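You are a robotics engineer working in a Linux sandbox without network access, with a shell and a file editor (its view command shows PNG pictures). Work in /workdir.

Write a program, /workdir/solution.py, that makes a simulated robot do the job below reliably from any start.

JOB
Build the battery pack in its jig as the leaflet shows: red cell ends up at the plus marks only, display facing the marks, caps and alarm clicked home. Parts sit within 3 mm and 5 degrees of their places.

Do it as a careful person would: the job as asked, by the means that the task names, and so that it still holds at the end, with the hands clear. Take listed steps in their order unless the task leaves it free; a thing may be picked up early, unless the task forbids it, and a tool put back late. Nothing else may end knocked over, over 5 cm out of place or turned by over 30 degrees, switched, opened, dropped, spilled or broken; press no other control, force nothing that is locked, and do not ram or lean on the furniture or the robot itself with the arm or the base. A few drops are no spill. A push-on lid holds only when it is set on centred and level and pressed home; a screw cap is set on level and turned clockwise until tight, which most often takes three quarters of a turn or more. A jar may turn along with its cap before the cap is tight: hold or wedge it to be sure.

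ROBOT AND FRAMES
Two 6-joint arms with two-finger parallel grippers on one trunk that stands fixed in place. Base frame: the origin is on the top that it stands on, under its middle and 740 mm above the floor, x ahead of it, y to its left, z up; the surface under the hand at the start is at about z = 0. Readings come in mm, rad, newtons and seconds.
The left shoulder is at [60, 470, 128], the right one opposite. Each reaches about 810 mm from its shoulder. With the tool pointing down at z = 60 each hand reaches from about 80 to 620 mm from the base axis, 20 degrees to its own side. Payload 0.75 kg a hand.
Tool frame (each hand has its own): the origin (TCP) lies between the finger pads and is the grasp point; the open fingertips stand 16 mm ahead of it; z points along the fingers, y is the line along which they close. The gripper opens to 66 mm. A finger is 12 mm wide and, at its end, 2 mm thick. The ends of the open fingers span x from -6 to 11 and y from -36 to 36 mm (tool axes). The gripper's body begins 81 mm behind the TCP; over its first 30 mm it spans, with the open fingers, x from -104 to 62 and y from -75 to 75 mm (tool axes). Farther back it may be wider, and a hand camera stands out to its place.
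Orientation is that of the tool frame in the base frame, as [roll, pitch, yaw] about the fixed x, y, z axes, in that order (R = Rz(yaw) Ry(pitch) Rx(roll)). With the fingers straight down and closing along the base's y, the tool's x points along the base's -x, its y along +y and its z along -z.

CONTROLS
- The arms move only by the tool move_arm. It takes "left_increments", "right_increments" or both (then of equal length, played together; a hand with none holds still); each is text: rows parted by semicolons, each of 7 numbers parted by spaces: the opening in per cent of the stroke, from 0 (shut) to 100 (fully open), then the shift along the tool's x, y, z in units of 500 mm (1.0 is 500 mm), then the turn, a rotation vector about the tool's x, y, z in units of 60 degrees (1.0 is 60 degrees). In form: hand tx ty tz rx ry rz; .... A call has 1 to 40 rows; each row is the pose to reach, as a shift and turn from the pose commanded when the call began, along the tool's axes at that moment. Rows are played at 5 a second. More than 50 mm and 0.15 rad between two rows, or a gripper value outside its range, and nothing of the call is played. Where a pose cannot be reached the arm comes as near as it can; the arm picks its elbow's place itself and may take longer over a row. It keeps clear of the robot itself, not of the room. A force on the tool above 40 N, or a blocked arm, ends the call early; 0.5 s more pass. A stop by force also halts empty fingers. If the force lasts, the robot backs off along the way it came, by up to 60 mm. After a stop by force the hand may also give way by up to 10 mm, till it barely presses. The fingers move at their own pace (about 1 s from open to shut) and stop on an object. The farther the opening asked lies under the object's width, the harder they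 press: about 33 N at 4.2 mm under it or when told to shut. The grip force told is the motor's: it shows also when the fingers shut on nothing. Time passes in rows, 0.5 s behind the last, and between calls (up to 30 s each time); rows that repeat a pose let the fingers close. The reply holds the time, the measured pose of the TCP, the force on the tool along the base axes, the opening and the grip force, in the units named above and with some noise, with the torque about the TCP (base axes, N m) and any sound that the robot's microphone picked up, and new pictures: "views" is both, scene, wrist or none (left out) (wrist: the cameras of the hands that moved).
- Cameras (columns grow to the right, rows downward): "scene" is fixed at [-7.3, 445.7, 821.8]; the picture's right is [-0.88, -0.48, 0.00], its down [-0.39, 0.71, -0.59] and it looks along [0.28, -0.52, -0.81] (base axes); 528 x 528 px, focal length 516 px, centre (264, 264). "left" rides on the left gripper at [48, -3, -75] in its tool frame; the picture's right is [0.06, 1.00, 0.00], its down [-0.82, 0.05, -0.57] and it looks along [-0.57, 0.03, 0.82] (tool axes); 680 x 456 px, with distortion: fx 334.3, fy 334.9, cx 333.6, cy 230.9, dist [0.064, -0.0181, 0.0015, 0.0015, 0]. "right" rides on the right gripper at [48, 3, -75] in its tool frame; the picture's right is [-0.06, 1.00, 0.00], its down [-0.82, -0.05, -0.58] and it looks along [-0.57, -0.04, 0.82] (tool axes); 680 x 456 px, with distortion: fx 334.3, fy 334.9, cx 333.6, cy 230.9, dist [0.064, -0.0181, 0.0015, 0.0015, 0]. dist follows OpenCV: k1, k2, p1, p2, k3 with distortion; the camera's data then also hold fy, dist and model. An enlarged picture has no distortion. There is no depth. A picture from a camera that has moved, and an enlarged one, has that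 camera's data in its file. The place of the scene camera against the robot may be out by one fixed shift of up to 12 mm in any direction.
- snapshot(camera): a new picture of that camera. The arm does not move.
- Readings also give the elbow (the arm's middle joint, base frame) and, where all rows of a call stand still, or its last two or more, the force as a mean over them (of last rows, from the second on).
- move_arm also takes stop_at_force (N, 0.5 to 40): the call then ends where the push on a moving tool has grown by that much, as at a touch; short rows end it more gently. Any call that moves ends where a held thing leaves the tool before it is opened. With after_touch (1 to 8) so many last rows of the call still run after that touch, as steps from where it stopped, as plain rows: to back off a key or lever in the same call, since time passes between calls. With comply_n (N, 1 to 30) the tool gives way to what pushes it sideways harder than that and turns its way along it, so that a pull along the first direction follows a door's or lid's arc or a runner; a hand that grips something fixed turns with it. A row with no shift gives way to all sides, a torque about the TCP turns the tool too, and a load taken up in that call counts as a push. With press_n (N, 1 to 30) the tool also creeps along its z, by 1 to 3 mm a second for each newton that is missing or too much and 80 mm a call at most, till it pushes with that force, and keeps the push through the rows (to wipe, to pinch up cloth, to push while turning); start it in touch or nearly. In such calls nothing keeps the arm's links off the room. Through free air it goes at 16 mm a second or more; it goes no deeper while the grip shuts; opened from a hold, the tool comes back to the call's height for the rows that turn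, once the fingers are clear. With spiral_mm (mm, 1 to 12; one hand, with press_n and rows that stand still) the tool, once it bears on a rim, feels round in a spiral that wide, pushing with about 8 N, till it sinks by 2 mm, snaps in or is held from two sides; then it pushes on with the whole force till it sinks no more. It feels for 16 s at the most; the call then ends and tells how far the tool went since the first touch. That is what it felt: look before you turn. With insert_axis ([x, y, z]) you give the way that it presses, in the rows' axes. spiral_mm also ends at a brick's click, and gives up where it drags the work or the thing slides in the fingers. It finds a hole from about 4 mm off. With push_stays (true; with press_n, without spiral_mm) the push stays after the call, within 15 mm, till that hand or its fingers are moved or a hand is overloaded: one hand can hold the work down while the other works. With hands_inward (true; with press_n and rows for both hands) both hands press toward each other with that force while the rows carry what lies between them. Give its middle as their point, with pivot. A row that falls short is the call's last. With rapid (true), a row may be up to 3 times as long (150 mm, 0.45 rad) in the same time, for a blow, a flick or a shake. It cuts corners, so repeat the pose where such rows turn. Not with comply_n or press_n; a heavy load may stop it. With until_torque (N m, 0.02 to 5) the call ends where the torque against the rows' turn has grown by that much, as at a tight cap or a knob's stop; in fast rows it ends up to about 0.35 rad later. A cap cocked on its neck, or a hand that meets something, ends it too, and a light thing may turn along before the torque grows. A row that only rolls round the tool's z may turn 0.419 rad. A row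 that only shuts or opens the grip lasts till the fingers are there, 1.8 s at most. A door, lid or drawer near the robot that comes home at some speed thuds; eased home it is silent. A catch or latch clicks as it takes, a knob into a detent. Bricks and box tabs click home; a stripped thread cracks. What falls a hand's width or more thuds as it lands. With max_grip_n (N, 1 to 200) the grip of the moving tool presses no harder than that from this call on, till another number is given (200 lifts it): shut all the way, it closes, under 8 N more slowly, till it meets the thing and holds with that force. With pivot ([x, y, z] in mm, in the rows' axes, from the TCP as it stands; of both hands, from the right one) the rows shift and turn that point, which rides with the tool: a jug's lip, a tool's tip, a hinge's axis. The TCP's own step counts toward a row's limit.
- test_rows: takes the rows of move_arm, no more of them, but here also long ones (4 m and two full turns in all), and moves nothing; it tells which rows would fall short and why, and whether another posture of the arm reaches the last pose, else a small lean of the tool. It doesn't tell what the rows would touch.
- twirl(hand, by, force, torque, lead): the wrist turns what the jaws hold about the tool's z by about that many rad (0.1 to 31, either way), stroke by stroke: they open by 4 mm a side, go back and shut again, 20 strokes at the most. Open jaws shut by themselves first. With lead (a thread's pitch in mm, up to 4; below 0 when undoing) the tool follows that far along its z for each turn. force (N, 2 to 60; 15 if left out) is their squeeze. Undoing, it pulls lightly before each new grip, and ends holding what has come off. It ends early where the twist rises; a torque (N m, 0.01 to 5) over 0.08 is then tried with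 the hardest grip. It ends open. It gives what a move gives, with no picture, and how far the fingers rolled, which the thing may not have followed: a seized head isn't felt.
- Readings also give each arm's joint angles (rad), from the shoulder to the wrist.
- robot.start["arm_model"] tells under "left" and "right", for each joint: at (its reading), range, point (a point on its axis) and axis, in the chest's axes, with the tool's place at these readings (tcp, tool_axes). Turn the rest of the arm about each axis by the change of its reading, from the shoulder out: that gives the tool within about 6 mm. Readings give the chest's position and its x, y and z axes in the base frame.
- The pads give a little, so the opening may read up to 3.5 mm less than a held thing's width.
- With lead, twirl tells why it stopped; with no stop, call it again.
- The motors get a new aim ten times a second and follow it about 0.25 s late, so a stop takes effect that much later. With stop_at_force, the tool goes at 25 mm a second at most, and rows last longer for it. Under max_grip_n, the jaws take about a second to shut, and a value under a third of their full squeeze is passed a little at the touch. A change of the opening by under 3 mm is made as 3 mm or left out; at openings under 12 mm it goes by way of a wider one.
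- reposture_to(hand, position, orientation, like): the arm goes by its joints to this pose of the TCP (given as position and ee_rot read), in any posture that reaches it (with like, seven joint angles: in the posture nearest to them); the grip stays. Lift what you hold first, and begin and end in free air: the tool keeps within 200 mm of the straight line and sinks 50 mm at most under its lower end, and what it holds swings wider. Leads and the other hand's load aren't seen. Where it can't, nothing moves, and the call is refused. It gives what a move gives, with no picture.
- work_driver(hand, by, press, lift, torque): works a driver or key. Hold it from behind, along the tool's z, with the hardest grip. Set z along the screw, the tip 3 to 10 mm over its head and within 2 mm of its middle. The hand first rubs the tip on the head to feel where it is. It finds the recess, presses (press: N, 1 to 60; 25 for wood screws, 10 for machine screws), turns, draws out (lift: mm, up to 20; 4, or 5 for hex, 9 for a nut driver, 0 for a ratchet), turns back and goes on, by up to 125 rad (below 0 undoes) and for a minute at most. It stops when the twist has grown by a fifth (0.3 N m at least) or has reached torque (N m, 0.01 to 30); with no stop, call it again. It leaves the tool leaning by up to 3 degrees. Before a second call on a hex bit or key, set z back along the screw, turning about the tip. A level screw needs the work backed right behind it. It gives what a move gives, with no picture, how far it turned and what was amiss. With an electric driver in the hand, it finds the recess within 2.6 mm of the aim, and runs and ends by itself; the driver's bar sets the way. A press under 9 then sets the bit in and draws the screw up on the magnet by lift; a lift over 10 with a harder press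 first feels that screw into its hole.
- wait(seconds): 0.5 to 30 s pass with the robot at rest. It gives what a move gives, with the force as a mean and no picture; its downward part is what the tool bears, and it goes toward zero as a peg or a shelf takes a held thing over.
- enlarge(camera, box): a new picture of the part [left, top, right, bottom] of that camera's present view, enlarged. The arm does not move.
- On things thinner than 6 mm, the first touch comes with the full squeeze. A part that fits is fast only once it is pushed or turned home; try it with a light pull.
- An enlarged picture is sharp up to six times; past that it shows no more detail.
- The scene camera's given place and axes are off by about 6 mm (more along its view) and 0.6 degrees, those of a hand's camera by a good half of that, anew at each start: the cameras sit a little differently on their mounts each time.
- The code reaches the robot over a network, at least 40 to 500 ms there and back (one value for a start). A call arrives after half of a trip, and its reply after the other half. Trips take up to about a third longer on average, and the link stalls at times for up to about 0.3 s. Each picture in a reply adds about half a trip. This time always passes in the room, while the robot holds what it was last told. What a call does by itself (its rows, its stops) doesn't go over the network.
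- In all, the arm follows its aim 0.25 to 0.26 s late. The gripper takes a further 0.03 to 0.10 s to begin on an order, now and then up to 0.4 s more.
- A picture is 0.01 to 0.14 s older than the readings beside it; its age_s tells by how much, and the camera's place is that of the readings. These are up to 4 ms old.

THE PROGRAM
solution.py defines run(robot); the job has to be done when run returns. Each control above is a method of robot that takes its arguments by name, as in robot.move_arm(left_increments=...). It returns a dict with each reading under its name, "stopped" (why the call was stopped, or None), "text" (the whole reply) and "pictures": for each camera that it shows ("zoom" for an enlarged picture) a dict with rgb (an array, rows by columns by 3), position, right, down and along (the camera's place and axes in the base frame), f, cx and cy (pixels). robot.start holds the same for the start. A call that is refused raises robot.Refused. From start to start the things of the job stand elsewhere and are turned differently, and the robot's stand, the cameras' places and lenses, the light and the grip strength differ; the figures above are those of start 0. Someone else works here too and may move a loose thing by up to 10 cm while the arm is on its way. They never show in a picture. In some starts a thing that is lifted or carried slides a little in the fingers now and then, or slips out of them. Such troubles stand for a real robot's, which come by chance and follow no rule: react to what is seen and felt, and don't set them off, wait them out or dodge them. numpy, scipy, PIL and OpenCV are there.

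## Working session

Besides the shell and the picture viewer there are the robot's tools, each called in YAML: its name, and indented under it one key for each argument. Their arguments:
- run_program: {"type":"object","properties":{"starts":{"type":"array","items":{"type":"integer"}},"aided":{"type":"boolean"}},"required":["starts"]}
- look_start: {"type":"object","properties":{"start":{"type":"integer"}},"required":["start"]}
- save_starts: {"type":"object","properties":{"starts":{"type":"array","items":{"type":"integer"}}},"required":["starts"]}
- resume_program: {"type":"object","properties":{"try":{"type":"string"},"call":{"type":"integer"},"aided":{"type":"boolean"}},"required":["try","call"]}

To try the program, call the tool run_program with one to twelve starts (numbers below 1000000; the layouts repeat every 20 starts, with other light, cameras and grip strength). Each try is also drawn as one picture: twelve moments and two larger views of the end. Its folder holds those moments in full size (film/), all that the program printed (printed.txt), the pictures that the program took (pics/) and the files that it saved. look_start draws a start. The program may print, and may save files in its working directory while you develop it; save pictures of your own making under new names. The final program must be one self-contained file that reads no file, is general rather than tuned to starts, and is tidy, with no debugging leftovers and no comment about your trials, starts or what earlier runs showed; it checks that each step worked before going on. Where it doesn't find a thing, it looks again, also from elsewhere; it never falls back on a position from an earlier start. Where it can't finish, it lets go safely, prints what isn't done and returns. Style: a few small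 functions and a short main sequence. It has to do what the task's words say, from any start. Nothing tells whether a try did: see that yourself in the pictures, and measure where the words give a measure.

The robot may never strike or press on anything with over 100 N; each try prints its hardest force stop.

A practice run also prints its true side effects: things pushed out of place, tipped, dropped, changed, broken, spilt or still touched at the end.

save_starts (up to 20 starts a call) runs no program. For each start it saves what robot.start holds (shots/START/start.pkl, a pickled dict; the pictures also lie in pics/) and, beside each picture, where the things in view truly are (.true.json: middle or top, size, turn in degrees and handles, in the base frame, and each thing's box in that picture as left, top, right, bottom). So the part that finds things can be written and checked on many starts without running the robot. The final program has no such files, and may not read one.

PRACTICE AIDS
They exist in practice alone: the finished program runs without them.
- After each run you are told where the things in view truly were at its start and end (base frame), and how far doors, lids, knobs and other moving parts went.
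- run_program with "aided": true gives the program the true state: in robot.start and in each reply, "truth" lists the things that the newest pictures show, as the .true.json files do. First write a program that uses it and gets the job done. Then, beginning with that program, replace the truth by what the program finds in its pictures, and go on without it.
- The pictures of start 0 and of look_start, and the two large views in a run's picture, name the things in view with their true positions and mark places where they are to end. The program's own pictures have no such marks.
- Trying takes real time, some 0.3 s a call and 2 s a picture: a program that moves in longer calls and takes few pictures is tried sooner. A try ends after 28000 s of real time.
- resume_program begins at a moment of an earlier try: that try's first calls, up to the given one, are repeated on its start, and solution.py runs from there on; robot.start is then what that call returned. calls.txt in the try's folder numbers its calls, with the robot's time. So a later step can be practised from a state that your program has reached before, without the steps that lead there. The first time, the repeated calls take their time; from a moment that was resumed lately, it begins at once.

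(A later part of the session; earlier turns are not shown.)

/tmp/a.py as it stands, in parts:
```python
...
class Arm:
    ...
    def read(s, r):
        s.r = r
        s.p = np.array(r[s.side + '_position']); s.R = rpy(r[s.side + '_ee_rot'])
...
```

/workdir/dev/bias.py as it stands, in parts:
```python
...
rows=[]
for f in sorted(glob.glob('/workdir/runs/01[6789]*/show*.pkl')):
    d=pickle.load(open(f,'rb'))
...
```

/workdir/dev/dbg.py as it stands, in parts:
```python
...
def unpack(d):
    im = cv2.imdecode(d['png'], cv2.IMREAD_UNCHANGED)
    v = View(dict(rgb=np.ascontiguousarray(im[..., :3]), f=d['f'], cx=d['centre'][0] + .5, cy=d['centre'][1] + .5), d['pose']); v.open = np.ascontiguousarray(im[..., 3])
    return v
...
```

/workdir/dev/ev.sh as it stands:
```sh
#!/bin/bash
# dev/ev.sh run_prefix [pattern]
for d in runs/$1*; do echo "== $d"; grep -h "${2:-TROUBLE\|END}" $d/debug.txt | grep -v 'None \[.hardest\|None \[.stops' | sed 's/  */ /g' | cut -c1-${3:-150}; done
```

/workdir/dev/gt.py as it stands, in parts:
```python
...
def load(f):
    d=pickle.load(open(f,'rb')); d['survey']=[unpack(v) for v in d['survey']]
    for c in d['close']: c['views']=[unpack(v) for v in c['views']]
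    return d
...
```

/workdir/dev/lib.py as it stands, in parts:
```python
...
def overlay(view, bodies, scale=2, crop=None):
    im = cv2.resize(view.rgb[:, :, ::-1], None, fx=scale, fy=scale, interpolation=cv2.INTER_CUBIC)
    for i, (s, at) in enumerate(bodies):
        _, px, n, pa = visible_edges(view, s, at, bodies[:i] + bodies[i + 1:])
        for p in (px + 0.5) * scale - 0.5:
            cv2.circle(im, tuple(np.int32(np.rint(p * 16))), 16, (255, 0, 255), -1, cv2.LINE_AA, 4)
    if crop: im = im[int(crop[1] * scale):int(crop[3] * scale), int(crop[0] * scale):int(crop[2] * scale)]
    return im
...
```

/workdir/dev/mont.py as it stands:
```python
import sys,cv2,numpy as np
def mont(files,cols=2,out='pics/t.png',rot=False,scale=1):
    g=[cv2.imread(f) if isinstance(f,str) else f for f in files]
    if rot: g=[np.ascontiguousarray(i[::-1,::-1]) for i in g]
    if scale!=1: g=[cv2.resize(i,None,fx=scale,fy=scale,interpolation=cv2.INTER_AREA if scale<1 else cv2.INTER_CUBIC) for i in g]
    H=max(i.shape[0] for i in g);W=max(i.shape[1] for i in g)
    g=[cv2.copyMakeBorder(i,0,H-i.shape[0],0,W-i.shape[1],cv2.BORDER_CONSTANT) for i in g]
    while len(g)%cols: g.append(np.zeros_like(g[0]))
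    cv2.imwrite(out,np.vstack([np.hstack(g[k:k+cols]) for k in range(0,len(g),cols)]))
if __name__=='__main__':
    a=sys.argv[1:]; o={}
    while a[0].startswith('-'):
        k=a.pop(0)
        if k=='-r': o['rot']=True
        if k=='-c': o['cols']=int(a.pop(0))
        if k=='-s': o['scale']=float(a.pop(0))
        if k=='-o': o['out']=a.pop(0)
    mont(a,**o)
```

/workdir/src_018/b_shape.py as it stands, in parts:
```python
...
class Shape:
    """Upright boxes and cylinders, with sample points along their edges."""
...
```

run_program:
  starts: [146,153,143,145,151,155,159,157,140,158]
  aided: true

```text
start 146: the program ran to its end; ended at 1878 s after 1488 calls; force stops 0; side effects: none; picture: runs/018_start146/film.png
truly, at the start (base frame, mm): battery cell middle [297.0, 285.0, 10.0], turned 0.0 degrees; battery cell middle [265.0, 117.0, 44.0], turned -65.0 degrees; battery cell middle [387.0, 183.0, 44.0], turned -116.0 degrees; battery cell middle [265.0, 162.0, 44.0], turned -15.0 degrees; battery cell middle [382.0, 44.0, 44.0], turned 106.0 degrees; battery cell middle [325.0, 207.0, 44.0], turned 35.0 degrees; cell spacer middle [183.0, 36.0, 15.0], turned -67.0 degrees; contact board middle [423.0, -137.0, 27.0], turned -90.0 degrees; lock cap middle [142.0, -131.0, 7.0], turned 78.0 degrees; lock cap middle [81.0, -146.0, 7.0], turned -22.0 degrees; socket cap middle [91.0, -260.0, 7.0], turned -92.0 degrees; voltage alarm middle [276.0, -148.0, 16.0], turned -92.0 degrees; cell case middle [282.0, -25.0, 52.0], turned -90.0 degrees; blue club t-shirt middle [342.0, 428.0, 39.0], its own corners (two of the hem, then the upper outer ends) [[347.0, 509.0, 6.0], [365.0, 432.0, 5.0], [244.0, 412.0, 5.0], [415.0,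 488.0, 7.0]], the middle of its top edge [289.0, 336.0, 6.0], 17% lying open; green project board middle [327.0, -25.0, 12.0], turned -90.0 degrees; shirt tub middle [332.0, 437.0, 43.0], turned 180.0 degrees
truly, at the end (base frame, mm): battery cell middle [283.0, 38.0, 48.0], turned 1.0 degrees; battery cell middle [283.0, -37.0, 48.0], turned -35.0 degrees; battery cell middle [283.0, -62.0, 48.0], turned -15.0 degrees; battery cell middle [283.0, 13.0, 48.0], turned -80.0 degrees; battery cell middle [283.0, -12.0, 48.0], turned 66.0 degrees; battery cell middle [283.0, -87.0, 48.0], turned -75.0 degrees; cell spacer middle [282.0, -24.0, 75.0], turned -90.0 degrees; contact board middle [283.0, -24.0, 92.0], turned -90.0 degrees; lock cap middle [283.0, -108.0, 94.0], turned -130.0 degrees; lock cap middle [282.0, 59.0, 94.0], turned -133.0 degrees; socket cap middle [283.0, 16.0, 102.0], turned 90.0 degrees; voltage alarm middle [283.0, -56.0, 102.0], turned -90.0 degrees; landing pad middle [307.0, -463.0, 24.0], its own corners [[316.0, -469.0, 1.0], [233.0, -375.0, 10.0], [296.0, -412.0, 90.0], [411.0, -577.0, 1.0]], 19% lying open; shirt tub middle [332.0, 437.0, 43.0], turned 180.0 degrees; cell case middle [282.0, -25.0, 52.0], turned -90.0 degrees
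The pack is built.

start 153: the program ran to its end; ended at 2183 s after 1636 calls; force stops 0; side effects: none; picture: runs/018_start153/film.png
truly, at the start (base frame, mm): battery cell middle [143.0, 281.0, 35.0], turned -43.0 degrees; battery cell middle [265.0, 117.0, 44.0], turned -65.0 degrees; battery cell middle [325.0, 162.0, 44.0], turned -40.0 degrees; battery cell middle [265.0, 162.0, 44.0], turned -15.0 degrees; battery cell middle [325.0, 117.0, 44.0], turned 10.0 degrees; battery cell middle [325.0, 207.0, 44.0], turned 35.0 degrees; cell spacer middle [374.0, -195.0, 26.0], turned -92.0 degrees; contact board middle [423.0, -137.0, 27.0], turned -90.0 degrees; lock cap middle [105.0, -25.0, 7.0], turned -85.0 degrees; lock cap middle [187.0, -189.0, 8.0], turned 83.0 degrees; socket cap middle [205.0, -274.0, 16.0], turned -173.0 degrees; voltage alarm middle [256.0, -210.0, 16.0], turned 90.0 degrees; cell case middle [282.0, -25.0, 52.0], turned -90.0 degrees; green project board middle [327.0, -25.0, 12.0], turned -90.0 degrees; battery pack leaflet middle [594.0, -21.0, 133.0], turned -89.0 degrees; blue club t-shirt middle [342.0, 426.0, 39.0], its own corners (two of the hem, then the upper outer ends) [[347.0, 507.0, 6.0], [365.0, 431.0, 5.0], [244.0, 410.0, 5.0], [415.0, 487.0, 7.0]], the middle of its top edge [289.0, 334.0, 6.0], 17% lying open
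truly, at the end (base frame, mm): cell spacer middle [283.0, -24.0, 75.0], turned -90.0 degrees; contact board middle [282.0, -24.0, 92.0], turned -90.0 degrees; lock cap middle [282.0, 59.0, 94.0], turned -36.0 degrees; lock cap middle [282.0, -108.0, 94.0], turned -52.0 degrees; socket cap middle [282.0, 16.0, 102.0], turned 90.0 degrees; voltage alarm middle [282.0, -56.0, 102.0], turned -90.0 degrees; blue club t-shirt middle [342.0, 426.0, 39.0], its own corners (two of the hem, then the upper outer ends) [[347.0, 507.0, 6.0], [365.0, 431.0, 5.0], [244.0, 410.0, 5.0], [415.0, 487.0, 7.0]], the middle of its top edge [289.0, 334.0, 6.0], 17% lying open; landing pad middle [307.0, -463.0, 24.0], its own corners [[316.0, -469.0, 1.0], [233.0, -375.0, 10.0], [296.0, -412.0, 90.0], [411.0, -577.0, 1.0]], 19% lying open; shirt tub middle [332.0, 435.0, 43.0], turned 180.0 degrees; cell case middle [282.0, -25.0, 52.0], turned -90.0 degrees
The pack is built.

start 143: the program ran to its end; ended at 1540 s after 1151 calls; force stops 0; side effects: none; picture: runs/018_start143/film.png
truly, at the start (base frame, mm): battery cell middle [252.0, 245.0, 44.0], turned -25.0 degrees; battery cell middle [265.0, 117.0, 44.0], turned -65.0 degrees; battery cell middle [325.0, 162.0, 44.0], turned -40.0 degrees; battery cell middle [265.0, 162.0, 44.0], turned -15.0 degrees; battery cell middle [371.0, 71.0, 44.0], turned -175.0 degrees; battery cell middle [325.0, 207.0, 44.0], turned 35.0 degrees; cell spacer middle [347.0, -228.0, 21.0], turned 102.0 degrees; contact board middle [380.0, -43.0, 24.0], turned 50.0 degrees; lock cap middle [204.0, -172.0, 16.0], turned 28.0 degrees; lock cap middle [81.0, -166.0, 7.0], turned -24.0 degrees; socket cap middle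 [222.0, -233.0, 16.0], turned -122.0 degrees; voltage alarm middle [310.0, -197.0, 16.0], turned -78.0 degrees; cell case middle [282.0, -25.0, 52.0], turned -90.0 degrees; green project board middle [327.0, -25.0, 12.0], turned -90.0 degrees; battery pack leaflet middle [593.0, -37.0, 133.0], turned -84.0 degrees; blue club t-shirt middle [342.0, 426.0, 39.0], its own corners (two of the hem, then the upper outer ends) [[346.0, 507.0, 6.0], [365.0, 431.0, 5.0], [243.0, 410.0, 5.0], [415.0, 487.0, 7.0]], the middle of its top edge [289.0, 334.0, 6.0], 17% lying open
truly, at the end (base frame, mm): battery cell middle [282.0, -63.0, 48.0], turned 70.0 degrees; battery cell middle [282.0, 12.0, 48.0], turned -106.0 degrees; battery cell middle [282.0, -13.0, 48.0], turned 176.0 degrees; battery cell middle [282.0, -88.0, 48.0], turned -4.0 degrees; battery cell middle [282.0, 37.0, 48.0], turned -69.0 degrees; battery cell middle [282.0, -38.0, 48.0], turned 85.0 degrees; cell spacer middle [282.0, -25.0, 75.0], turned 90.0 degrees; contact board middle [282.0, -25.0, 92.0], turned -90.0 degrees; lock cap middle [282.0, -109.0, 94.0], turned 45.0 degrees; lock cap middle [282.0, 58.0, 94.0], turned -139.0 degrees; socket cap middle [282.0, 15.0, 102.0], turned 88.0 degrees; voltage alarm middle [282.0, -57.0, 102.0], turned -90.0 degrees; blue club t-shirt middle [342.0, 426.0, 39.0], its own corners (two of the hem, then the upper outer ends) [[346.0, 507.0, 6.0], [365.0, 431.0, 5.0], [243.0, 410.0, 5.0], [415.0, 487.0, 7.0]], the middle of its top edge [289.0, 334.0, 6.0], 17% lying open; landing pad middle [308.0, -463.0, 24.0], its own corners [[316.0, -469.0, 1.0], [233.0, -375.0, 10.0], [296.0, -412.0, 90.0], [411.0, -577.0, 1.0]], 19% lying open; shirt tub middle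 [332.0, 435.0, 43.0], turned -180.0 degrees; cell case middle [282.0, -25.0, 52.0], turned -90.0 degrees
The pack is built.

start 145: the program ran to its end; ended at 1883 s after 1327 calls; force stops 0; side effects: none; picture: runs/018_start145/film.png
truly, at the start (base frame, mm): battery cell middle [212.0, 244.0, 44.0], turned -1.0 degrees; battery cell middle [265.0, 167.0, 44.0], turned -65.0 degrees; battery cell middle [366.0, 187.0, 44.0], turned -95.0 degrees; battery cell middle [265.0, 212.0, 44.0], turned -15.0 degrees; battery cell middle [321.0, 100.0, 44.0], turned -179.0 degrees; battery cell middle [325.0, 257.0, 44.0], turned 35.0 degrees; cell spacer middle [364.0, -230.0, 17.0], turned -171.0 degrees; contact board middle [423.0, -87.0, 27.0], turned -90.0 degrees; lock cap middle [228.0, -22.0, 16.0], turned 31.0 degrees; lock cap middle [108.0, -66.0, 7.0], turned -47.0 degrees; socket cap middle [97.0, -155.0, 7.0], turned 53.0 degrees; voltage alarm middle [256.0, -93.0, 16.0], turned -15.0 degrees; cell case middle [282.0, 25.0, 52.0], turned -90.0 degrees; green project board middle [327.0, 25.0, 12.0], turned -90.0 degrees; battery pack leaflet middle [580.0, 28.0, 133.0], turned -92.0 degrees; blue club t-shirt middle [342.0, 476.0, 39.0], its own corners (two of the hem, then the upper outer ends) [[346.0, 557.0, 6.0], [365.0, 481.0, 5.0], [243.0, 460.0, 5.0], [415.0, 537.0, 7.0]], the middle of its top edge [289.0, 384.0, 6.0], 17% lying open
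truly, at the end (base frame, mm): battery cell middle [282.0, 38.0, 48.0], turned 73.0 degrees; battery cell middle [282.0, 13.0, 48.0], turned -75.0 degrees; battery cell middle [282.0, 63.0, 48.0], turned 74.0 degrees; battery cell middle [283.0, 88.0, 48.0], turned -94.0 degrees; battery cell middle [283.0, -37.0, 48.0], turned -86.0 degrees; cell spacer middle [283.0, 26.0, 75.0], turned 90.0 degrees; contact board middle [283.0, 26.0, 92.0], turned -90.0 degrees; lock cap middle [283.0, -58.0, 94.0], turned 123.0 degrees; lock cap middle [283.0, 109.0, 94.0], turned 44.0 degrees; socket cap middle [283.0, 66.0, 102.0], turned 91.0 degrees; voltage alarm middle [283.0, -6.0, 102.0], turned -90.0 degrees; blue club t-shirt middle [342.0, 476.0, 39.0], its own corners (two of the hem, then the upper outer ends) [[346.0, 557.0, 6.0], [365.0, 481.0, 5.0], [243.0, 460.0, 5.0], [415.0, 537.0, 7.0]], the middle of its top edge [289.0, 384.0, 6.0], 17% lying open; landing pad middle [308.0, -413.0, 24.0], its own corners [[316.0, -419.0, 1.0], [233.0, -325.0, 10.0], [296.0, -362.0, 90.0], [411.0, -527.0, 1.0]], 19% lying open; shirt tub middle [332.0, 485.0, 43.0], turned -180.0 degrees
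The pack is built.

start 151: the program ran to its end; ended at 1555 s after 1118 calls; force stops 0; side effects: none; picture: runs/018_start151/film.png
truly, at the start (base frame, mm): battery cell middle [209.0, 206.0, 44.0], turned 18.0 degrees; battery cell middle [265.0, 117.0, 44.0], turned -65.0 degrees; battery cell middle [386.0, 182.0, 44.0], turned 101.0 degrees; battery cell middle [265.0, 162.0, 44.0], turned -15.0 degrees; battery cell middle [393.0, 89.0, 44.0], turned 117.0 degrees; battery cell middle [325.0, 207.0, 44.0], turned 35.0 degrees; cell spacer middle [158.0, -106.0, 13.0], turned -62.0 degrees; contact board middle [423.0, -137.0, 27.0], turned -90.0 degrees; lock cap middle [290.0, -175.0, 16.0], turned 13.0 degrees; lock cap middle [255.0, -210.0, 16.0], turned -30.0 degrees; socket cap middle [160.0, -259.0, 7.0], turned 38.0 degrees; voltage alarm middle [313.0, -233.0, 16.0], turned 79.0 degrees; cell case middle [282.0, -25.0, 52.0], turned -90.0 degrees; green project board middle [327.0, -25.0, 12.0], turned -90.0 degrees; battery pack leaflet middle [594.0, -13.0, 133.0], turned -86.0 degrees; blue club t-shirt middle [342.0, 426.0, 39.0], its own corners (two of the hem, then the upper outer ends) [[347.0, 507.0, 6.0], [365.0, 431.0, 5.0], [244.0, 410.0, 5.0], [415.0, 487.0, 7.0]], the middle of its top edge [289.0, 334.0, 6.0], 17% lying open
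truly, at the end (base frame, mm): battery cell middle [283.0, 38.0, 48.0], turned -125.0 degrees; battery cell middle [283.0, 13.0, 48.0], turned 27.0 degrees; battery cell middle [282.0, -12.0, 48.0], turned 163.0 degrees; battery cell middle [283.0, -37.0, 48.0], turned 48.0 degrees; battery cell middle [283.0, -62.0, 48.0], turned 161.0 degrees; battery cell middle [283.0, -87.0, 48.0], turned -79.0 degrees; cell spacer middle [283.0, -24.0, 75.0], turned 90.0 degrees; contact board middle [283.0, -24.0, 92.0], turned -90.0 degrees; lock cap middle [283.0, 59.0, 94.0], turned -30.0 degrees; lock cap middle [283.0, -108.0, 94.0], turned 26.0 degrees; socket cap middle [283.0, 16.0, 102.0], turned 90.0 degrees; voltage alarm middle [283.0, -56.0, 102.0], turned -89.0 degrees; blue club t-shirt middle [342.0, 426.0, 39.0], its own corners (two of the hem, then the upper outer ends) [[347.0, 507.0, 6.0], [365.0, 431.0, 5.0], [244.0, 410.0, 5.0], [415.0, 487.0, 7.0]], the middle of its top edge [289.0, 334.0, 6.0], 17% lying open; landing pad middle [307.0, -463.0, 24.0], its own corners [[316.0, -469.0, 1.0], [233.0, -375.0, 10.0], [296.0, -412.0, 90.0], [411.0, -577.0, 1.0]], 19% lying open; shirt tub middle [332.0, 435.0, 43.0], turned 180.0 degrees; cell case middle [283.0, -25.0, 52.0], turned -90.0 degrees
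The pack is built.

start 155: the program ran to its end; ended at 1769 s after 1305 calls; force stops 0; side effects: none; picture: runs/018_start155/film.png
truly, at the start (base frame, mm): battery cell middle [206.0, 236.0, 44.0], turned 81.0 degrees; battery cell middle [265.0, 117.0, 44.0], turned -65.0 degrees; battery cell middle [383.0, 181.0, 44.0], turned 63.0 degrees; battery cell middle [265.0, 162.0, 44.0], turned -15.0 degrees; battery cell middle [374.0, 125.0, 44.0], turned 103.0 degrees; battery cell middle [325.0, 207.0, 44.0], turned 35.0 degrees; cell spacer middle [142.0, 69.0, 13.0], turned -54.0 degrees; contact board middle [423.0, -137.0, 27.0], turned -90.0 degrees; lock cap middle [216.0, -124.0, 16.0], turned 83.0 degrees; lock cap middle [91.0, -174.0, 7.0], turned 16.0 degrees; socket cap middle [139.0, -205.0, 7.0], turned -58.0 degrees; voltage alarm middle [307.0, -217.0, 17.0], turned 68.0 degrees; cell case middle [282.0, -25.0, 52.0], turned -90.0 degrees; green project board middle [327.0, -25.0, 12.0], turned -90.0 degrees; battery pack leaflet middle [579.0, -15.0, 133.0], turned -93.0 degrees; blue club t-shirt middle [342.0, 426.0, 39.0], its own corners (two of the hem, then the upper outer ends) [[346.0, 507.0, 6.0], [365.0, 431.0, 5.0], [243.0, 410.0, 5.0], [415.0, 487.0, 7.0]], the middle of its top edge [289.0, 334.0, 6.0], 17% lying open
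truly, at the end (base frame, mm): battery cell middle [283.0, 38.0, 48.0], turned 83.0 degrees; battery cell middle [283.0, -37.0, 48.0], turned -33.0 degrees; battery cell middle [283.0, -62.0, 48.0], turned 149.0 degrees; battery cell middle [283.0, -87.0, 48.0], turned -12.0 degrees; battery cell middle [282.0, -12.0, 48.0], turned 8.0 degrees; battery cell middle [283.0, 13.0, 48.0], turned 31.0 degrees; cell spacer middle [283.0, -24.0, 75.0], turned -90.0 degrees; contact board middle [282.0, -25.0, 92.0], turned -90.0 degrees; lock cap middle [283.0, -108.0, 94.0], turned 73.0 degrees; lock cap middle [282.0, 59.0, 94.0], turned 114.0 degrees; socket cap middle [282.0, 15.0, 102.0], turned 90.0 degrees; voltage alarm middle [282.0, -57.0, 102.0], turned -90.0 degrees; blue club t-shirt middle [342.0, 426.0, 39.0], its own corners (two of the hem, then the upper outer ends) [[346.0, 507.0, 6.0], [365.0, 431.0, 5.0], [243.0, 410.0, 5.0], [415.0, 487.0, 7.0]], the middle of its top edge [289.0, 334.0, 6.0], 17% lying open; shirt tub middle [332.0, 435.0, 43.0], turned -180.0 degrees; landing pad middle [308.0, -463.0, 24.0], its own corners [[316.0, -469.0, 1.0], [233.0, -375.0, 10.0], [296.0, -412.0, 90.0], [411.0, -577.0, 1.0]], 19% lying open; cell case middle [283.0, -25.0, 52.0], turned -90.0 degrees
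Trying again: the lock cap is not where it was.
The pack is built.

start 159: the program ran to its end; ended at 1991 s after 1296 calls; force stops 0; side effects: none; picture: runs/018_start159/film.png
truly, at the start (base frame, mm): battery cell middle [204.0, 280.0, 35.0], turned -91.0 degrees; battery cell middle [265.0, 117.0, 44.0], turned -65.0 degrees; battery cell middle [325.0, 162.0, 44.0], turned -40.0 degrees; battery cell middle [265.0, 162.0, 44.0], turned -15.0 degrees; battery cell middle [325.0, 117.0, 44.0], turned 10.0 degrees; battery cell middle [325.0, 207.0, 44.0], turned 35.0 degrees; cell spacer middle [205.0, -28.0, 17.0], turned -97.0 degrees; contact board middle [381.0, 68.0, 18.0], turned -99.0 degrees; lock cap middle [117.0, -144.0, 7.0], turned 34.0 degrees; lock cap middle [265.0, -229.0, 16.0], turned 13.0 degrees; socket cap middle [147.0, -283.0, 7.0], turned 22.0 degrees; voltage alarm middle [308.0, -228.0, 16.0], turned -106.0 degrees; cell case middle [282.0, -25.0, 52.0], turned -90.0 degrees; green project board middle [327.0, -25.0, 12.0], turned -90.0 degrees; battery pack leaflet middle [583.0, 1.0, 133.0], turned -88.0 degrees; blue club t-shirt middle [342.0, 426.0, 39.0], its own corners (two of the hem, then the upper outer ends) [[346.0, 507.0, 6.0], [365.0, 431.0, 5.0], [243.0, 410.0, 5.0], [415.0, 487.0, 7.0]], the middle of its top edge [289.0, 334.0, 6.0], 17% lying open
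truly, at the end (base frame, mm): battery cell middle [282.0, 38.0, 48.0], turned -69.0 degrees; battery cell middle [283.0, -12.0, 48.0], turned -163.0 degrees; battery cell middle [282.0, 13.0, 48.0], turned 78.0 degrees; cell spacer middle [282.0, -25.0, 75.0], turned -90.0 degrees; contact board middle [282.0, -24.0, 92.0], turned -90.0 degrees; lock cap middle [282.0, 59.0, 94.0], turned 147.0 degrees; lock cap middle [282.0, -108.0, 94.0], turned 67.0 degrees; socket cap middle [283.0, 16.0, 102.0], turned 90.0 degrees; voltage alarm middle [282.0, -56.0, 102.0], turned -90.0 degrees; blue club t-shirt middle [342.0, 426.0, 39.0], its own corners (two of the hem, then the upper outer ends) [[346.0, 507.0, 6.0], [365.0, 431.0, 5.0], [243.0, 410.0, 5.0], [415.0, 487.0, 7.0]], the middle of its top edge [289.0, 334.0, 6.0], 17% lying open; shirt tub middle [332.0, 435.0, 43.0], turned -180.0 degrees; landing pad middle [308.0, -463.0, 24.0], its own corners [[316.0, -469.0, 1.0], [233.0, -375.0, 10.0], [296.0, -412.0, 90.0], [411.0, -577.0, 1.0]], 19% lying open; cell case middle [282.0, -25.0, 52.0], turned -90.0 degrees; green project board middle [327.0, -25.0, 12.0], turned -90.0 degrees
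The pack is built.

start 157: the program ran to its end; ended at 1958 s after 1225 calls; force stops 0; side effects: none; picture: runs/018_start157/film.png
truly, at the start (base frame, mm): battery cell middle [226.0, 208.0, 44.0], turned 140.0 degrees; battery cell middle [265.0, 117.0, 44.0], turned -65.0 degrees; battery cell middle [325.0, 162.0, 44.0], turned -40.0 degrees; battery cell middle [265.0, 162.0, 44.0], turned -15.0 degrees; battery cell middle [399.0, 100.0, 44.0], turned 14.0 degrees; battery cell middle [325.0, 207.0, 44.0], turned 35.0 degrees; cell spacer middle [363.0, -137.0, 26.0], turned -90.0 degrees; contact board middle [423.0, -137.0, 27.0], turned -90.0 degrees; lock cap middle [229.0, -109.0, 16.0], turned -76.0 degrees; lock cap middle [133.0, -125.0, 7.0], turned 2.0 degrees; socket cap middle [231.0, -296.0, 16.0], turned -143.0 degrees; voltage alarm middle [312.0, -235.0, 16.0], turned -71.0 degrees; cell case middle [282.0, -25.0, 52.0], turned -90.0 degrees; green project board middle [327.0, -25.0, 12.0], turned -90.0 degrees; battery pack leaflet middle [573.0, -44.0, 133.0], turned -88.0 degrees; blue club t-shirt middle [342.0, 426.0, 39.0], its own corners (two of the hem, then the upper outer ends) [[346.0, 507.0, 6.0], [365.0, 431.0, 5.0], [243.0, 410.0, 5.0], [415.0, 487.0, 7.0]], the middle of its top edge [289.0, 334.0, 6.0], 17% lying open
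truly, at the end (base frame, mm): battery cell middle [283.0, -13.0, 48.0], turned 117.0 degrees; battery cell middle [283.0, -88.0, 48.0], turned 101.0 degrees; battery cell middle [283.0, -62.0, 48.0], turned 159.0 degrees; battery cell middle [283.0, -37.0, 48.0], turned 59.0 degrees; battery cell middle [283.0, 38.0, 48.0], turned 100.0 degrees; battery cell middle [283.0, 12.0, 48.0], turned 37.0 degrees; cell spacer middle [283.0, -25.0, 75.0], turned -90.0 degrees; contact board middle [283.0, -25.0, 92.0], turned -90.0 degrees; lock cap middle [283.0, -108.0, 94.0], turned 8.0 degrees; lock cap middle [283.0, 59.0, 94.0], turned -144.0 degrees; socket cap middle [283.0, 15.0, 102.0], turned 89.0 degrees; voltage alarm middle [283.0, -57.0, 102.0], turned -90.0 degrees; blue club t-shirt middle [342.0, 426.0, 39.0], its own corners (two of the hem, then the upper outer ends) [[346.0, 507.0, 6.0], [365.0, 431.0, 5.0], [243.0, 410.0, 5.0], [415.0, 487.0, 7.0]], the middle of its top edge [289.0, 334.0, 6.0], 17% lying open; shirt tub middle [332.0, 435.0, 43.0], turned -180.0 degrees; landing pad middle [308.0, -463.0, 24.0], its own corners [[316.0, -469.0, 1.0], [233.0, -375.0, 10.0], [296.0, -412.0, 90.0], [411.0, -577.0, 1.0]], 19% lying open; cell case middle [283.0, -25.0, 52.0], turned -90.0 degrees
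The pack is built.

start 140: the program ran to its end; ended at 1798 s after 1177 calls; force stops 0; side effects: none; picture: runs/018_start140/film.png
truly, at the start (base frame, mm): battery cell middle [265.0, 207.0, 44.0], turned -90.0 degrees; battery cell middle [265.0, 117.0, 44.0], turned -65.0 degrees; battery cell middle [397.0, 176.0, 44.0], turned 27.0 degrees; battery cell middle [265.0, 162.0, 44.0], turned -15.0 degrees; battery cell middle [379.0, 113.0, 44.0], turned 44.0 degrees; battery cell middle [325.0, 207.0, 44.0], turned 35.0 degrees; cell spacer middle [165.0, 83.0, 8.0], turned 80.0 degrees; contact board middle [423.0, -137.0, 27.0], turned -90.0 degrees; lock cap middle [201.0, -141.0, 16.0], turned 89.0 degrees; lock cap middle [210.0, -204.0, 16.0], turned 16.0 degrees; socket cap middle [258.0, -297.0, 16.0], turned 159.0 degrees; voltage alarm middle [285.0, -215.0, 25.0], turned -90.0 degrees; cell case middle [282.0, -25.0, 52.0], turned -90.0 degrees; green project board middle [327.0, -25.0, 12.0], turned -90.0 degrees; battery pack leaflet middle [599.0, 0.0, 133.0], turned -98.0 degrees; blue club t-shirt middle [342.0, 426.0, 39.0], its own corners (two of the hem, then the upper outer ends) [[347.0, 507.0, 6.0], [365.0, 431.0, 5.0], [244.0, 410.0, 5.0], [415.0, 487.0, 7.0]], the middle of its top edge [289.0, 334.0, 6.0], 17% lying open
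truly, at the end (base frame, mm): battery cell middle [283.0, -12.0, 48.0], turned 110.0 degrees; battery cell middle [283.0, 13.0, 48.0], turned 42.0 degrees; battery cell middle [283.0, -62.0, 48.0], turned 60.0 degrees; battery cell middle [283.0, -37.0, 48.0], turned 14.0 degrees; battery cell middle [283.0, 38.0, 48.0], turned 49.0 degrees; battery cell middle [283.0, -87.0, 48.0], turned 77.0 degrees; cell spacer middle [283.0, -25.0, 75.0], turned 90.0 degrees; contact board middle [283.0, -24.0, 92.0], turned -90.0 degrees; lock cap middle [283.0, -108.0, 94.0], turned 154.0 degrees; lock cap middle [283.0, 59.0, 94.0], turned 117.0 degrees; socket cap middle [283.0, 16.0, 102.0], turned 89.0 degrees; voltage alarm middle [283.0, -56.0, 102.0], turned -90.0 degrees; blue club t-shirt middle [342.0, 426.0, 39.0], its own corners (two of the hem, then the upper outer ends) [[347.0, 507.0, 6.0], [365.0, 431.0, 5.0], [244.0, 410.0, 5.0], [415.0, 487.0, 7.0]], the middle of its top edge [289.0, 334.0, 6.0], 17% lying open; shirt tub middle [332.0, 435.0, 43.0], turned 180.0 degrees; landing pad middle [307.0, -463.0, 24.0], its own corners [[316.0, -469.0, 1.0], [233.0, -375.0, 10.0], [296.0, -412.0, 90.0], [411.0, -577.0, 1.0]], 19% lying open; cell case middle [283.0, -25.0, 52.0], turned -90.0 degrees
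The pack is built.

start 158: the program ran to its end; ended at 1552 s after 1125 calls; force stops 0; side effects: none; picture: runs/018_start158/film.png
truly, at the start (base frame, mm): battery cell middle [210.0, 227.0, 44.0], turned -99.0 degrees; battery cell middle [265.0, 117.0, 44.0], turned -65.0 degrees; battery cell middle [388.0, 148.0, 44.0], turned 87.0 degrees; battery cell middle [265.0, 162.0, 44.0], turned -15.0 degrees; battery cell middle [360.0, 105.0, 44.0], turned -160.0 degrees; battery cell middle [325.0, 207.0, 44.0], turned 35.0 degrees; cell spacer middle [363.0, -137.0, 26.0], turned -90.0 degrees; contact board middle [423.0, -137.0, 27.0], turned -90.0 degrees; lock cap middle [162.0, -147.0, 7.0], turned -151.0 degrees; lock cap middle [186.0, -245.0, 8.0], turned 86.0 degrees; socket cap middle [140.0, -231.0, 7.0], turned -141.0 degrees; voltage alarm middle [309.0, -153.0, 16.0], turned -59.0 degrees; cell case middle [282.0, -25.0, 52.0], turned -90.0 degrees; green project board middle [327.0, -25.0, 12.0], turned -90.0 degrees; battery pack leaflet middle [589.0, -54.0, 133.0], turned -90.0 degrees; landing pad middle [307.0, -463.0, 24.0], its own corners [[316.0, -469.0, 1.0], [233.0, -375.0, 10.0], [296.0, -412.0, 90.0], [411.0, -577.0, 1.0]], 19% lying open
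truly, at the end (base frame, mm): battery cell middle [283.0, -62.0, 48.0], turned 152.0 degrees; battery cell middle [283.0, -37.0, 48.0], turned -177.0 degrees; battery cell middle [283.0, 38.0, 48.0], turned -4.0 degrees; battery cell middle [283.0, 13.0, 48.0], turned 128.0 degrees; battery cell middle [283.0, -12.0, 48.0], turned -163.0 degrees; battery cell middle [283.0, -87.0, 48.0], turned -65.0 degrees; cell spacer middle [283.0, -25.0, 75.0], turned -90.0 degrees; contact board middle [283.0, -24.0, 92.0], turned -90.0 degrees; lock cap middle [283.0, -108.0, 94.0], turned -123.0 degrees; lock cap middle [283.0, 59.0, 94.0], turned -161.0 degrees; socket cap middle [283.0, 16.0, 102.0], turned 90.0 degrees; voltage alarm middle [283.0, -56.0, 102.0], turned -90.0 degrees; blue club t-shirt middle [342.0, 426.0, 39.0], its own corners (two of the hem, then the upper outer ends) [[347.0, 507.0, 6.0], [365.0, 431.0, 5.0], [244.0, 410.0, 5.0], [415.0, 487.0, 7.0]], the middle of its top edge [289.0, 334.0, 6.0], 17% lying open; shirt tub middle [332.0, 435.0, 43.0], turned 180.0 degrees; landing pad middle [307.0, -463.0, 24.0], its own corners [[316.0, -469.0, 1.0], [233.0, -375.0, 10.0], [296.0, -412.0, 90.0], [411.0, -577.0, 1.0]], 19% lying open; cell case middle [283.0, -25.0, 52.0], turned -90.0 degrees
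The pack is built.
```

```bash
cd /workdir && for d in runs/018*; do echo "${d:9}: $(awk '/MOVE/{k=$2; w=$0; sub(/.*width/,"",w); sub(/cpu.*/,"",w); printf "| %s%s ", substr(k,1,4), (k=="contact"?w:"")} /^  left/{printf "%s ", $2} /pressed/{printf "P "}' $d/debug.txt)"; done; dev/ev.sh 018 'TROUBLE\|from above\|hardest' | grep -v == ; python - <<'E'
import glob,pickle,numpy as np
for f in sorted(glob.glob('/workdir/runs/018*/calls.pkl')):
    C=pickle.load(open(f,'rb')); F=np.array([np.linalg.norm(c[4]) for c in C]); Q=np.array([c[3] for c in C])
    print(f.split('/')[-2],'max force',np.sort(F)[::-1][:4].round(),'min shoulder %.0f'%Q[:,1].min())
E
ls runs/018_start146/film | tail -5
```

```text
start140: | cell -0.3 | cell -1.0 | cell -0.6 | cell -0.6 | cell 0.6 | cell 0.1 | spac | spac 0.4 | cont 28.0  -0.4 | lock 0.0 | lock -0.3 | alar -0.2 | sock | sock 0.4 
start143: | cell -0.6 | cell | cell -0.4 | cell -0.5 | cell -0.3 | cell 0.0 | cell -0.6 | spac | spac -1.2 | cont 13.8  -0.7 | lock -0.6 | lock -0.4 | alar -0.0 P | sock -0.6 
start145: | cell -0.2 | cell -0.3 | cell 0.2 | cell -0.1 | cell -0.3 | cell -0.7 | spac | spac -1.4 | cont 9.4  -0.5 | lock -0.2 | lock -0.2 | alar | alar | alar 0.2 P | sock 0.5 
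start146: | cell -0.6 | cell -1.0 | cell -0.4 | cell -0.3 | cell -0.4 | cell | cell | cell -0.8 | spac | spac 0.4 | cont 28.0  -0.5 | lock -0.2 | lock -0.4 | alar | alar | alar 0.3 P | sock -1.8 
start151: | cell -0.5 | cell -0.6 | cell | cell -1.5 | cell -0.1 | cell 0.3 | cell -0.6 | spac | spac 1.1 | cont 28.0  0.1 | lock -0.2 | lock -0.1 | alar -1.1 | sock -0.1 
start153: | cell 0.3 | cell | cell -1.4 | cell -0.5 | cell -0.1 | cell 0.2 | cell -0.1 | spac | spac 27.7 27.0 27.3 18.5 -0.1 | cont 28.0  | cont 28.0  10.8 11.1 10.7 10.5 10.2 -0.6 | lock 1.0 | lock 0.5 | alar | alar | alar 0.2 P | sock -0.6 
start155: | cell -0.6 | cell 0.0 | cell -0.7 | cell -0.1 | cell -1.2 | cell -0.6 | spac | spac -0.3 | cont 9.4  | cont 28.0  -0.8 | lock 0.2 | lock | lock -0.4 | alar | alar 0.8 P | sock 1.5 
start157: | cell -0.3 | cell -0.9 | cell -0.2 | cell -0.4 | cell -0.3 | cell -0.9 | spac | spac 2.6 | cont 9.4  -0.3 | lock -0.5 | lock 0.7 | alar | alar -1.3 | sock -0.8 
start158: | cell 0.0 | cell -0.5 | cell -0.5 | cell -0.2 | cell 0.2 | cell -0.2 | spac | spac 0.0 | cont 28.0  0.0 | lock -1.0 | lock -0.8 | alar -0.8 P | sock 0.7 
start159: | cell -0.7 | cell | cell -0.4 | cell -0.2 | cell -0.3 | cell -0.6 | cell -1.0 | spac -0.0 | cont 13.8  -0.6 | lock -0.5 | lock -0.1 | alar | alar 0.8 P | sock | sock 0.3 
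TROUBLE the lock cap is not where it was
018_start140 max force [26. 26. 26. 25.] min shoulder -23
018_start143 max force [25. 25. 25. 24.] min shoulder -25
018_start145 max force [25. 24. 24. 23.] min shoulder -23
018_start146 max force [26. 25. 24. 24.] min shoulder -23
018_start151 max force [22. 22. 20. 20.] min shoulder -24
018_start153 max force [30. 28. 28. 27.] min shoulder -25
018_start155 max force [22. 21. 21. 21.] min shoulder -24
018_start157 max force [25. 23. 23. 23.] min shoulder -25
018_start158 max force [25. 25. 24. 24.] min shoulder -25
018_start159 max force [26. 25. 24. 24.] min shoulder -24
07_881s.png
08_1084s.png
09_1333s.png
10_1556s.png
11_1878s.png
```

View /workdir/runs/018_start153/film.png

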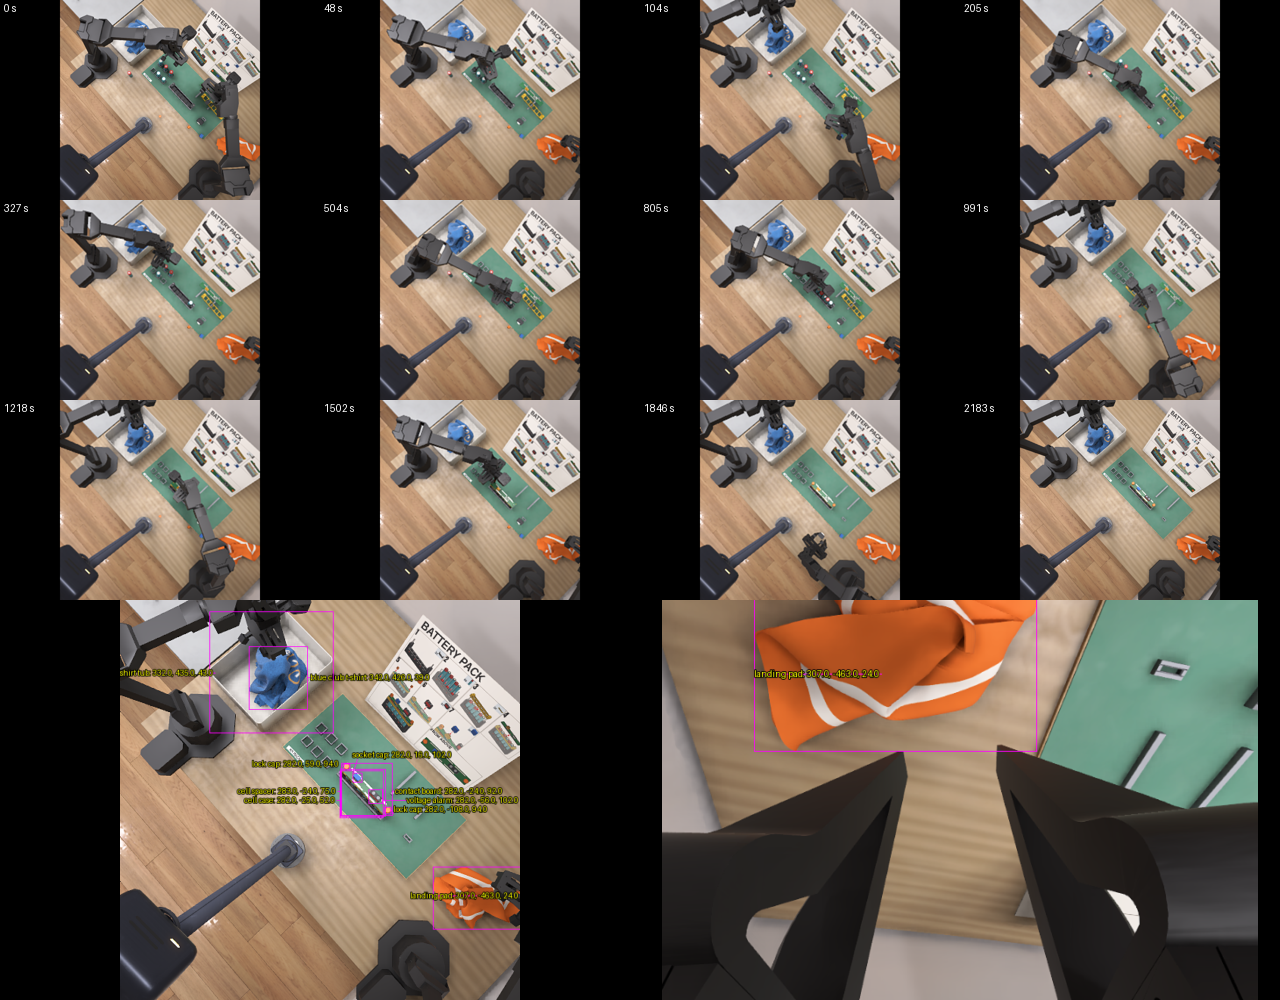

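```bash
cd /workdir && sed -i 's/01\[6789\]/01[89]/' dev/bias.py && python dev/bias.py; awk '/MOVE spacer/{f=1} /MOVE lock/{f=0} f' runs/018_start153/debug.txt | grep -v '    step' | cut -c1-140
```

```text
cell 60 mean [ 0.21 -0.03  0.18] sd [0.57 0.72 0.47]
spacer 14 mean [ 0.4  -0.16 -0.18] sd [1.74 0.64 0.58]
    start140 021 [-0.22  0.42 -0.19] [ 0.43 -0.21 -0.19]
    start143 022 [ 0.74  0.42 -0.88] [-0.41 -0.75 -0.88]
    start145 021 [-0.17 -2.95 -0.79] [ 2.95  0.22 -0.79]
    start146 025 [ 0.9 -1.8  1.2] [-1.79  0.92  1.2 ]
    start151 022 [ 0.16 -0.98  0.47] [ 0.98 -0.16  0.47]
    start153 022 [ 0.91 -2.3   0.28] [ 2.3  -0.91  0.28]
    start153 024 [-0.43 -2.31 -0.37] [ 2.3   0.45 -0.37]
    start153 026 [-0.5  -2.65  0.32] [2.65 0.52 0.32]
    start153 028 [ 0.45 -0.34  0.01] [ 0.34 -0.45  0.01]
    start153 030 [ 0.01  0.87 -0.83] [-0.87 -0.01 -0.83]
    start155 021 [ 0.43 -1.24 -0.64] [ 1.24 -0.42 -0.64]
    start157 021 [ 0.8   2.66 -0.34] [-2.66 -0.79 -0.34]
    start158 021 [-0.71  2.05 -0.14] [-2.05  0.71 -0.14]
    start159 021 [ 1.32 -0.24 -0.67] [ 0.23 -1.32 -0.67]
contact board 15 mean [1.06 0.07 0.03] sd [1.28 0.6  0.47]
    start140 024 [ 0.56 -1.89  0.15] [ 1.9  -0.53  0.15]
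    start143 025 [ 0.39 -1.65 -0.59] [-1.65  0.39 -0.59]
    start145 024 [-0.24 -2.41 -0.72] [ 2.4   0.29 -0.72]
    start146 028 [-1.13 -0.6  -0.17] [ 0.59  1.14 -0.17]
    start151 025 [-0.7  -0.18  0.73] [0.17 0.7  0.73]
    start153 034 [ 0.39 -1.47  0.2 ] [ 1.47 -0.39  0.2 ]
    start153 037 [ 0.9 -1.8  0.9] [ 1.8  -0.89  0.9 ]
    start153 040 [ 0.61 -2.21  0.3 ] [ 2.21 -0.61  0.3 ]
    start153 043 [ 0.04 -2.02  0.53] [ 2.02 -0.03  0.53]
    start153 046 [-0.96 -2.33 -0.31] [ 2.32  0.97 -0.31]
    start153 049 [ 0.08 -2.22 -0.47] [ 2.22 -0.09 -0.47]
    start155 025 [-0.3  -1.26 -0.06] [ 1.26  0.31 -0.06]
    start157 024 [ 0.2   1.48 -0.38] [-1.48 -0.19 -0.38]
    start158 024 [0.6  0.13 0.42] [-0.13 -0.6   0.42]
    start159 024 [ 0.64  0.82 -0.07] [ 0.82  0.64 -0.07]
lock cap 20 mean [ 0.09 -0.25  0.24] sd [1.02 1.01 0.41]
alarm 10 mean [ 0.36 -0.12  0.38] sd [0.78 0.71 0.45]
socket cap 10 mean [ 0.11 -0.02  0.28] sd [0.89 1.3  0.74]
MOVE spacer [ 371.37 -179.55   25.91] right cost 1.8 True t 827.4 tilts 8 0 width 28 cpu 112
  sight right share 0.44 [-4.09 -0.19  1.8  -0.04  0.37 -0.13] [0.44 0.38 0.17 0.11 0.11 0.07]
  refit share 0.64 [ 0.26 -1.22 -1.4  -2.02 -3.   -0.82] wide 1
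  [show 20]
MOVE spacer [ 371.64 -180.77   24.5 ] right cost 2.1 True t 855.0 tilts 15 10 width 28 cpu 113
  sight right share 0.61 [ 0.51  0.38  0.98  0.13 -0.14 -0.22] [0.42 0.24 0.24 0.05 0.08 0.07]
  refit share 0.49 [-1.55 -0.08 -0.58  2.49 -4.68 -0.74] wide 4
  [show 21]
  gripped 27.0 of 28.0 [-0.09  0.18 -0.25 -0.15  0.11  0.19]
  sight right share 0.59 [-2.51  1.4   0.51  0.37  0.41  0.09] [0.43 0.6  0.53 0.1  0.09 0.08]
  refit share 0.63 [ 0.81  1.06 -0.66 -2.32  1.3   0.34] wide 4
  [show 22]
  left 27.7 False
  [show 23]
  sight right share 0.61 [-0.67  1.37  1.19  0.19  0.14 -0.05] [0.37 0.58 0.5  0.11 0.08 0.08]
  refit share 0.58 [ 0.3  -0.51  0.19  0.83 -0.15 -0.09] wide 4
  [show 24]
  left 27.0 False
  [show 25]
  sight right share 0.58 [-0.82  1.23  0.8   0.18  0.13 -0.07] [0.37 0.61 0.52 0.11 0.08 0.08]
  refit share 0.61 [-0.2   0.38 -0.23 -0.83  0.04  0.16] wide 4
  [show 26]
  left 27.3 False
  [show 27]
  sight right share 0.60 [-0.46  1.96  1.32  0.29  0.07 -0.08] [0.36 0.59 0.5  0.11 0.08 0.08]
  refit share 0.59 [-0.25  0.02  0.31  0.46  0.03 -0.02] wide 4
  [show 28]
  left 18.5 False
  [show 29]
  sight right share 0.45 [-1.05  0.87  0.23  0.09  0.2   0.02] [0.4  0.62 0.52 0.1  0.08 0.08]
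  refit share 0.63 [-0.83 -0.32  0.94  1.46 12.36 -0.12] wide 4
  [show 30]
  left -0.1 False
  refit share 0.69 [ 0.83 -1.3   0.92  0.21 -0.67  0.13] wide 1
  [show 31]
  seated [280.05 -10.95  75.43] off [ 0.83 -1.3   0.92]
MOVE contact board [ 421.54 -120.41   24.  ] right cost 4.1 True t 1114.2 tilts 1 0 width 28.0 cpu 118
  sight right share 0.71 [-0.45  0.86  1.2   0.05  0.05  0.02] [0.5  0.28 0.25 0.05 0.12 0.08]
  refit share 0.77 [-2.13 -3.44  2.66 -1.21  0.28 -0.6 ] wide 1
  [show 32]
MOVE contact board [ 419.41 -123.85   26.66] right cost 3.4 True t 1134.2 tilts 0 0 width 28.0 cpu 119
  sight right share 0.70 [-0.73  0.96  1.07  0.03  0.09  0.02] [0.51 0.27 0.25 0.05 0.12 0.07]
  refit share 0.79 [ 0.36  0.17 -0.15  0.13 -0.16  0.11] wide 1
  [show 33]
  gripped 27.0 of 28.0 [-0.92 -0.39 -0.7  -0.01  0.11  0.18]
  sight right share 0.69 [-0.2  -0.04 -0.12  0.05  0.05 -0.04] [0.57 0.66 0.5  0.09 0.11 0.06]
  refit share 0.79 [0.18 0.75 0.06 0.03 0.04 0.27] wide 1
  [show 34]
  aim share 0.49 [ 0.51 -0.22  0.  ]
  [show 35]
  left 10.8 False
  [show 36]
  sight right share 0.63 [-2.82  2.31 -1.01  0.31  0.52  0.24] [0.54 0.66 0.47 0.09 0.11 0.06]
  refit share 0.80 [ 0.35  0.03  0.28 -0.01  0.7  -0.03] wide 1
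  [show 37]
  aim share 0.50 [1.03 0.18 0.  ]
  [show 38]
  left 11.1 False
  [show 39]
  sight right share 0.68 [ 0.21  0.01  0.54  0.01 -0.07 -0.01] [0.47 0.51 0.45 0.08 0.1  0.06]
  refit share 0.81 [ 0.07  0.01 -0.38  0.03  0.87 -0.04] wide 1
  [show 40]
  aim share 0.44 [ 0.44 -0.11  0.  ]
  [show 41]
  left 10.7 False
  [show 42]
  sight right share 0.75 [ 0.24 -0.28  0.43 -0.09 -0.06 -0.13] [0.51 0.52 0.38 0.09 0.1  0.06]
  refit share 0.82 [-0.26 -0.08  0.03 -0.07  0.48 -0.03] wide 1
  [show 43]
  aim share 0.47 [ 0.56 -0.01  0.  ]
  [show 44]
  left 10.5 False
  [show 45]
  sight right share 0.75 [ 0.46  0.23  0.91  0.01 -0.09 -0.12] [0.49 0.58 0.44 0.08 0.1  0.06]
  refit share 0.81 [ 0.15  0.01  0.09  0.    0.37 -0.03] wide 1
  [show 46]
  aim share 0.45 [ 0.06 -1.54  0.  ]
  [show 47]
  left 10.2 False
  [show 48]
  sight right share 0.73 [-0.45  0.53  0.11  0.02  0.    0.04] [0.49 0.59 0.46 0.09 0.1  0.06]
  refit share 0.82 [ 0.03 -0.07  0.1  -0.06  0.48  0.04] wide 1
  [show 49]
  aim share 0.48 [ 0.37 -0.03 -0.  ]
  [show 50]
  left -0.6 False
  refit share 0.70 [-0.2  -1.37 -0.29  0.08  0.02 -0.33] wide 1
  [show 51]
  seated [279.01 -11.03  91.86] off [-0.2  -1.37 -0.29]
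  sight right share 0.76 [-3.48 -2.6   2.29 -0.45  0.47 -0.23] [0.6  0.62 0.46 0.08 0.11 0.13]
  sight right share 0.00  
lock cap [102.29 -11.     7.58] total 0.63 quality 0.90
   merits [0.86 0.75 0.44 0.42]
   merits [0.86 0.5  0.42 0.39]
  [show 52]
  way up [103.12 -11.11   7.59] [ 0. -0.  1.] merit 0.86
  sight right share 0.80 [-2.26 -1.08  2.52 -0.22  0.22 -0.29] [0.44 0.54 0.4  0.07 0.1  0.14]
   merits [0.86 0.75 0.48 0.41]
   merits [0.86 0.43 0.26 0.25]
  [show 53]
  way up [101.92 -10.38   6.7 ] [ 0.01 -0.01  1.  ] merit 0.86
```

```bash
cd /workdir && cat > /tmp/o.py <<'E'
exec(open('/workdir/dev/lib.py').read())
ims=[]
for run,n in (('018_start153',24),('018_start153',41)):
    d=pickle.load(open('/workdir/runs/%s/show%03d.pkl'%(run,n),'rb'))
    v=unpack(d['views'][0] if d['views'] else d['view']); B=[(Shape(s,1.5),at) for s,at in d['bodies']+d['others']]
    ims.append(overlay(v,B,2.5,(170,0,530,456)))
cv2.imwrite('/tmp/m.png',np.hstack(ims)[:, :]*1)
E
python /tmp/o.py
```

```text
Traceback (most recent call last):
  File "/tmp/o.py", line 7, in <module>
    cv2.imwrite('/tmp/m.png',np.hstack(ims)[:, :]*1)
                             ~~~~~~~~~^^^^^
ValueError: all the input array dimensions except for the concatenation axis must match exactly, but along dimension 0, the array at index 0 has size 1138 and the array at index 1 has size 1140
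```

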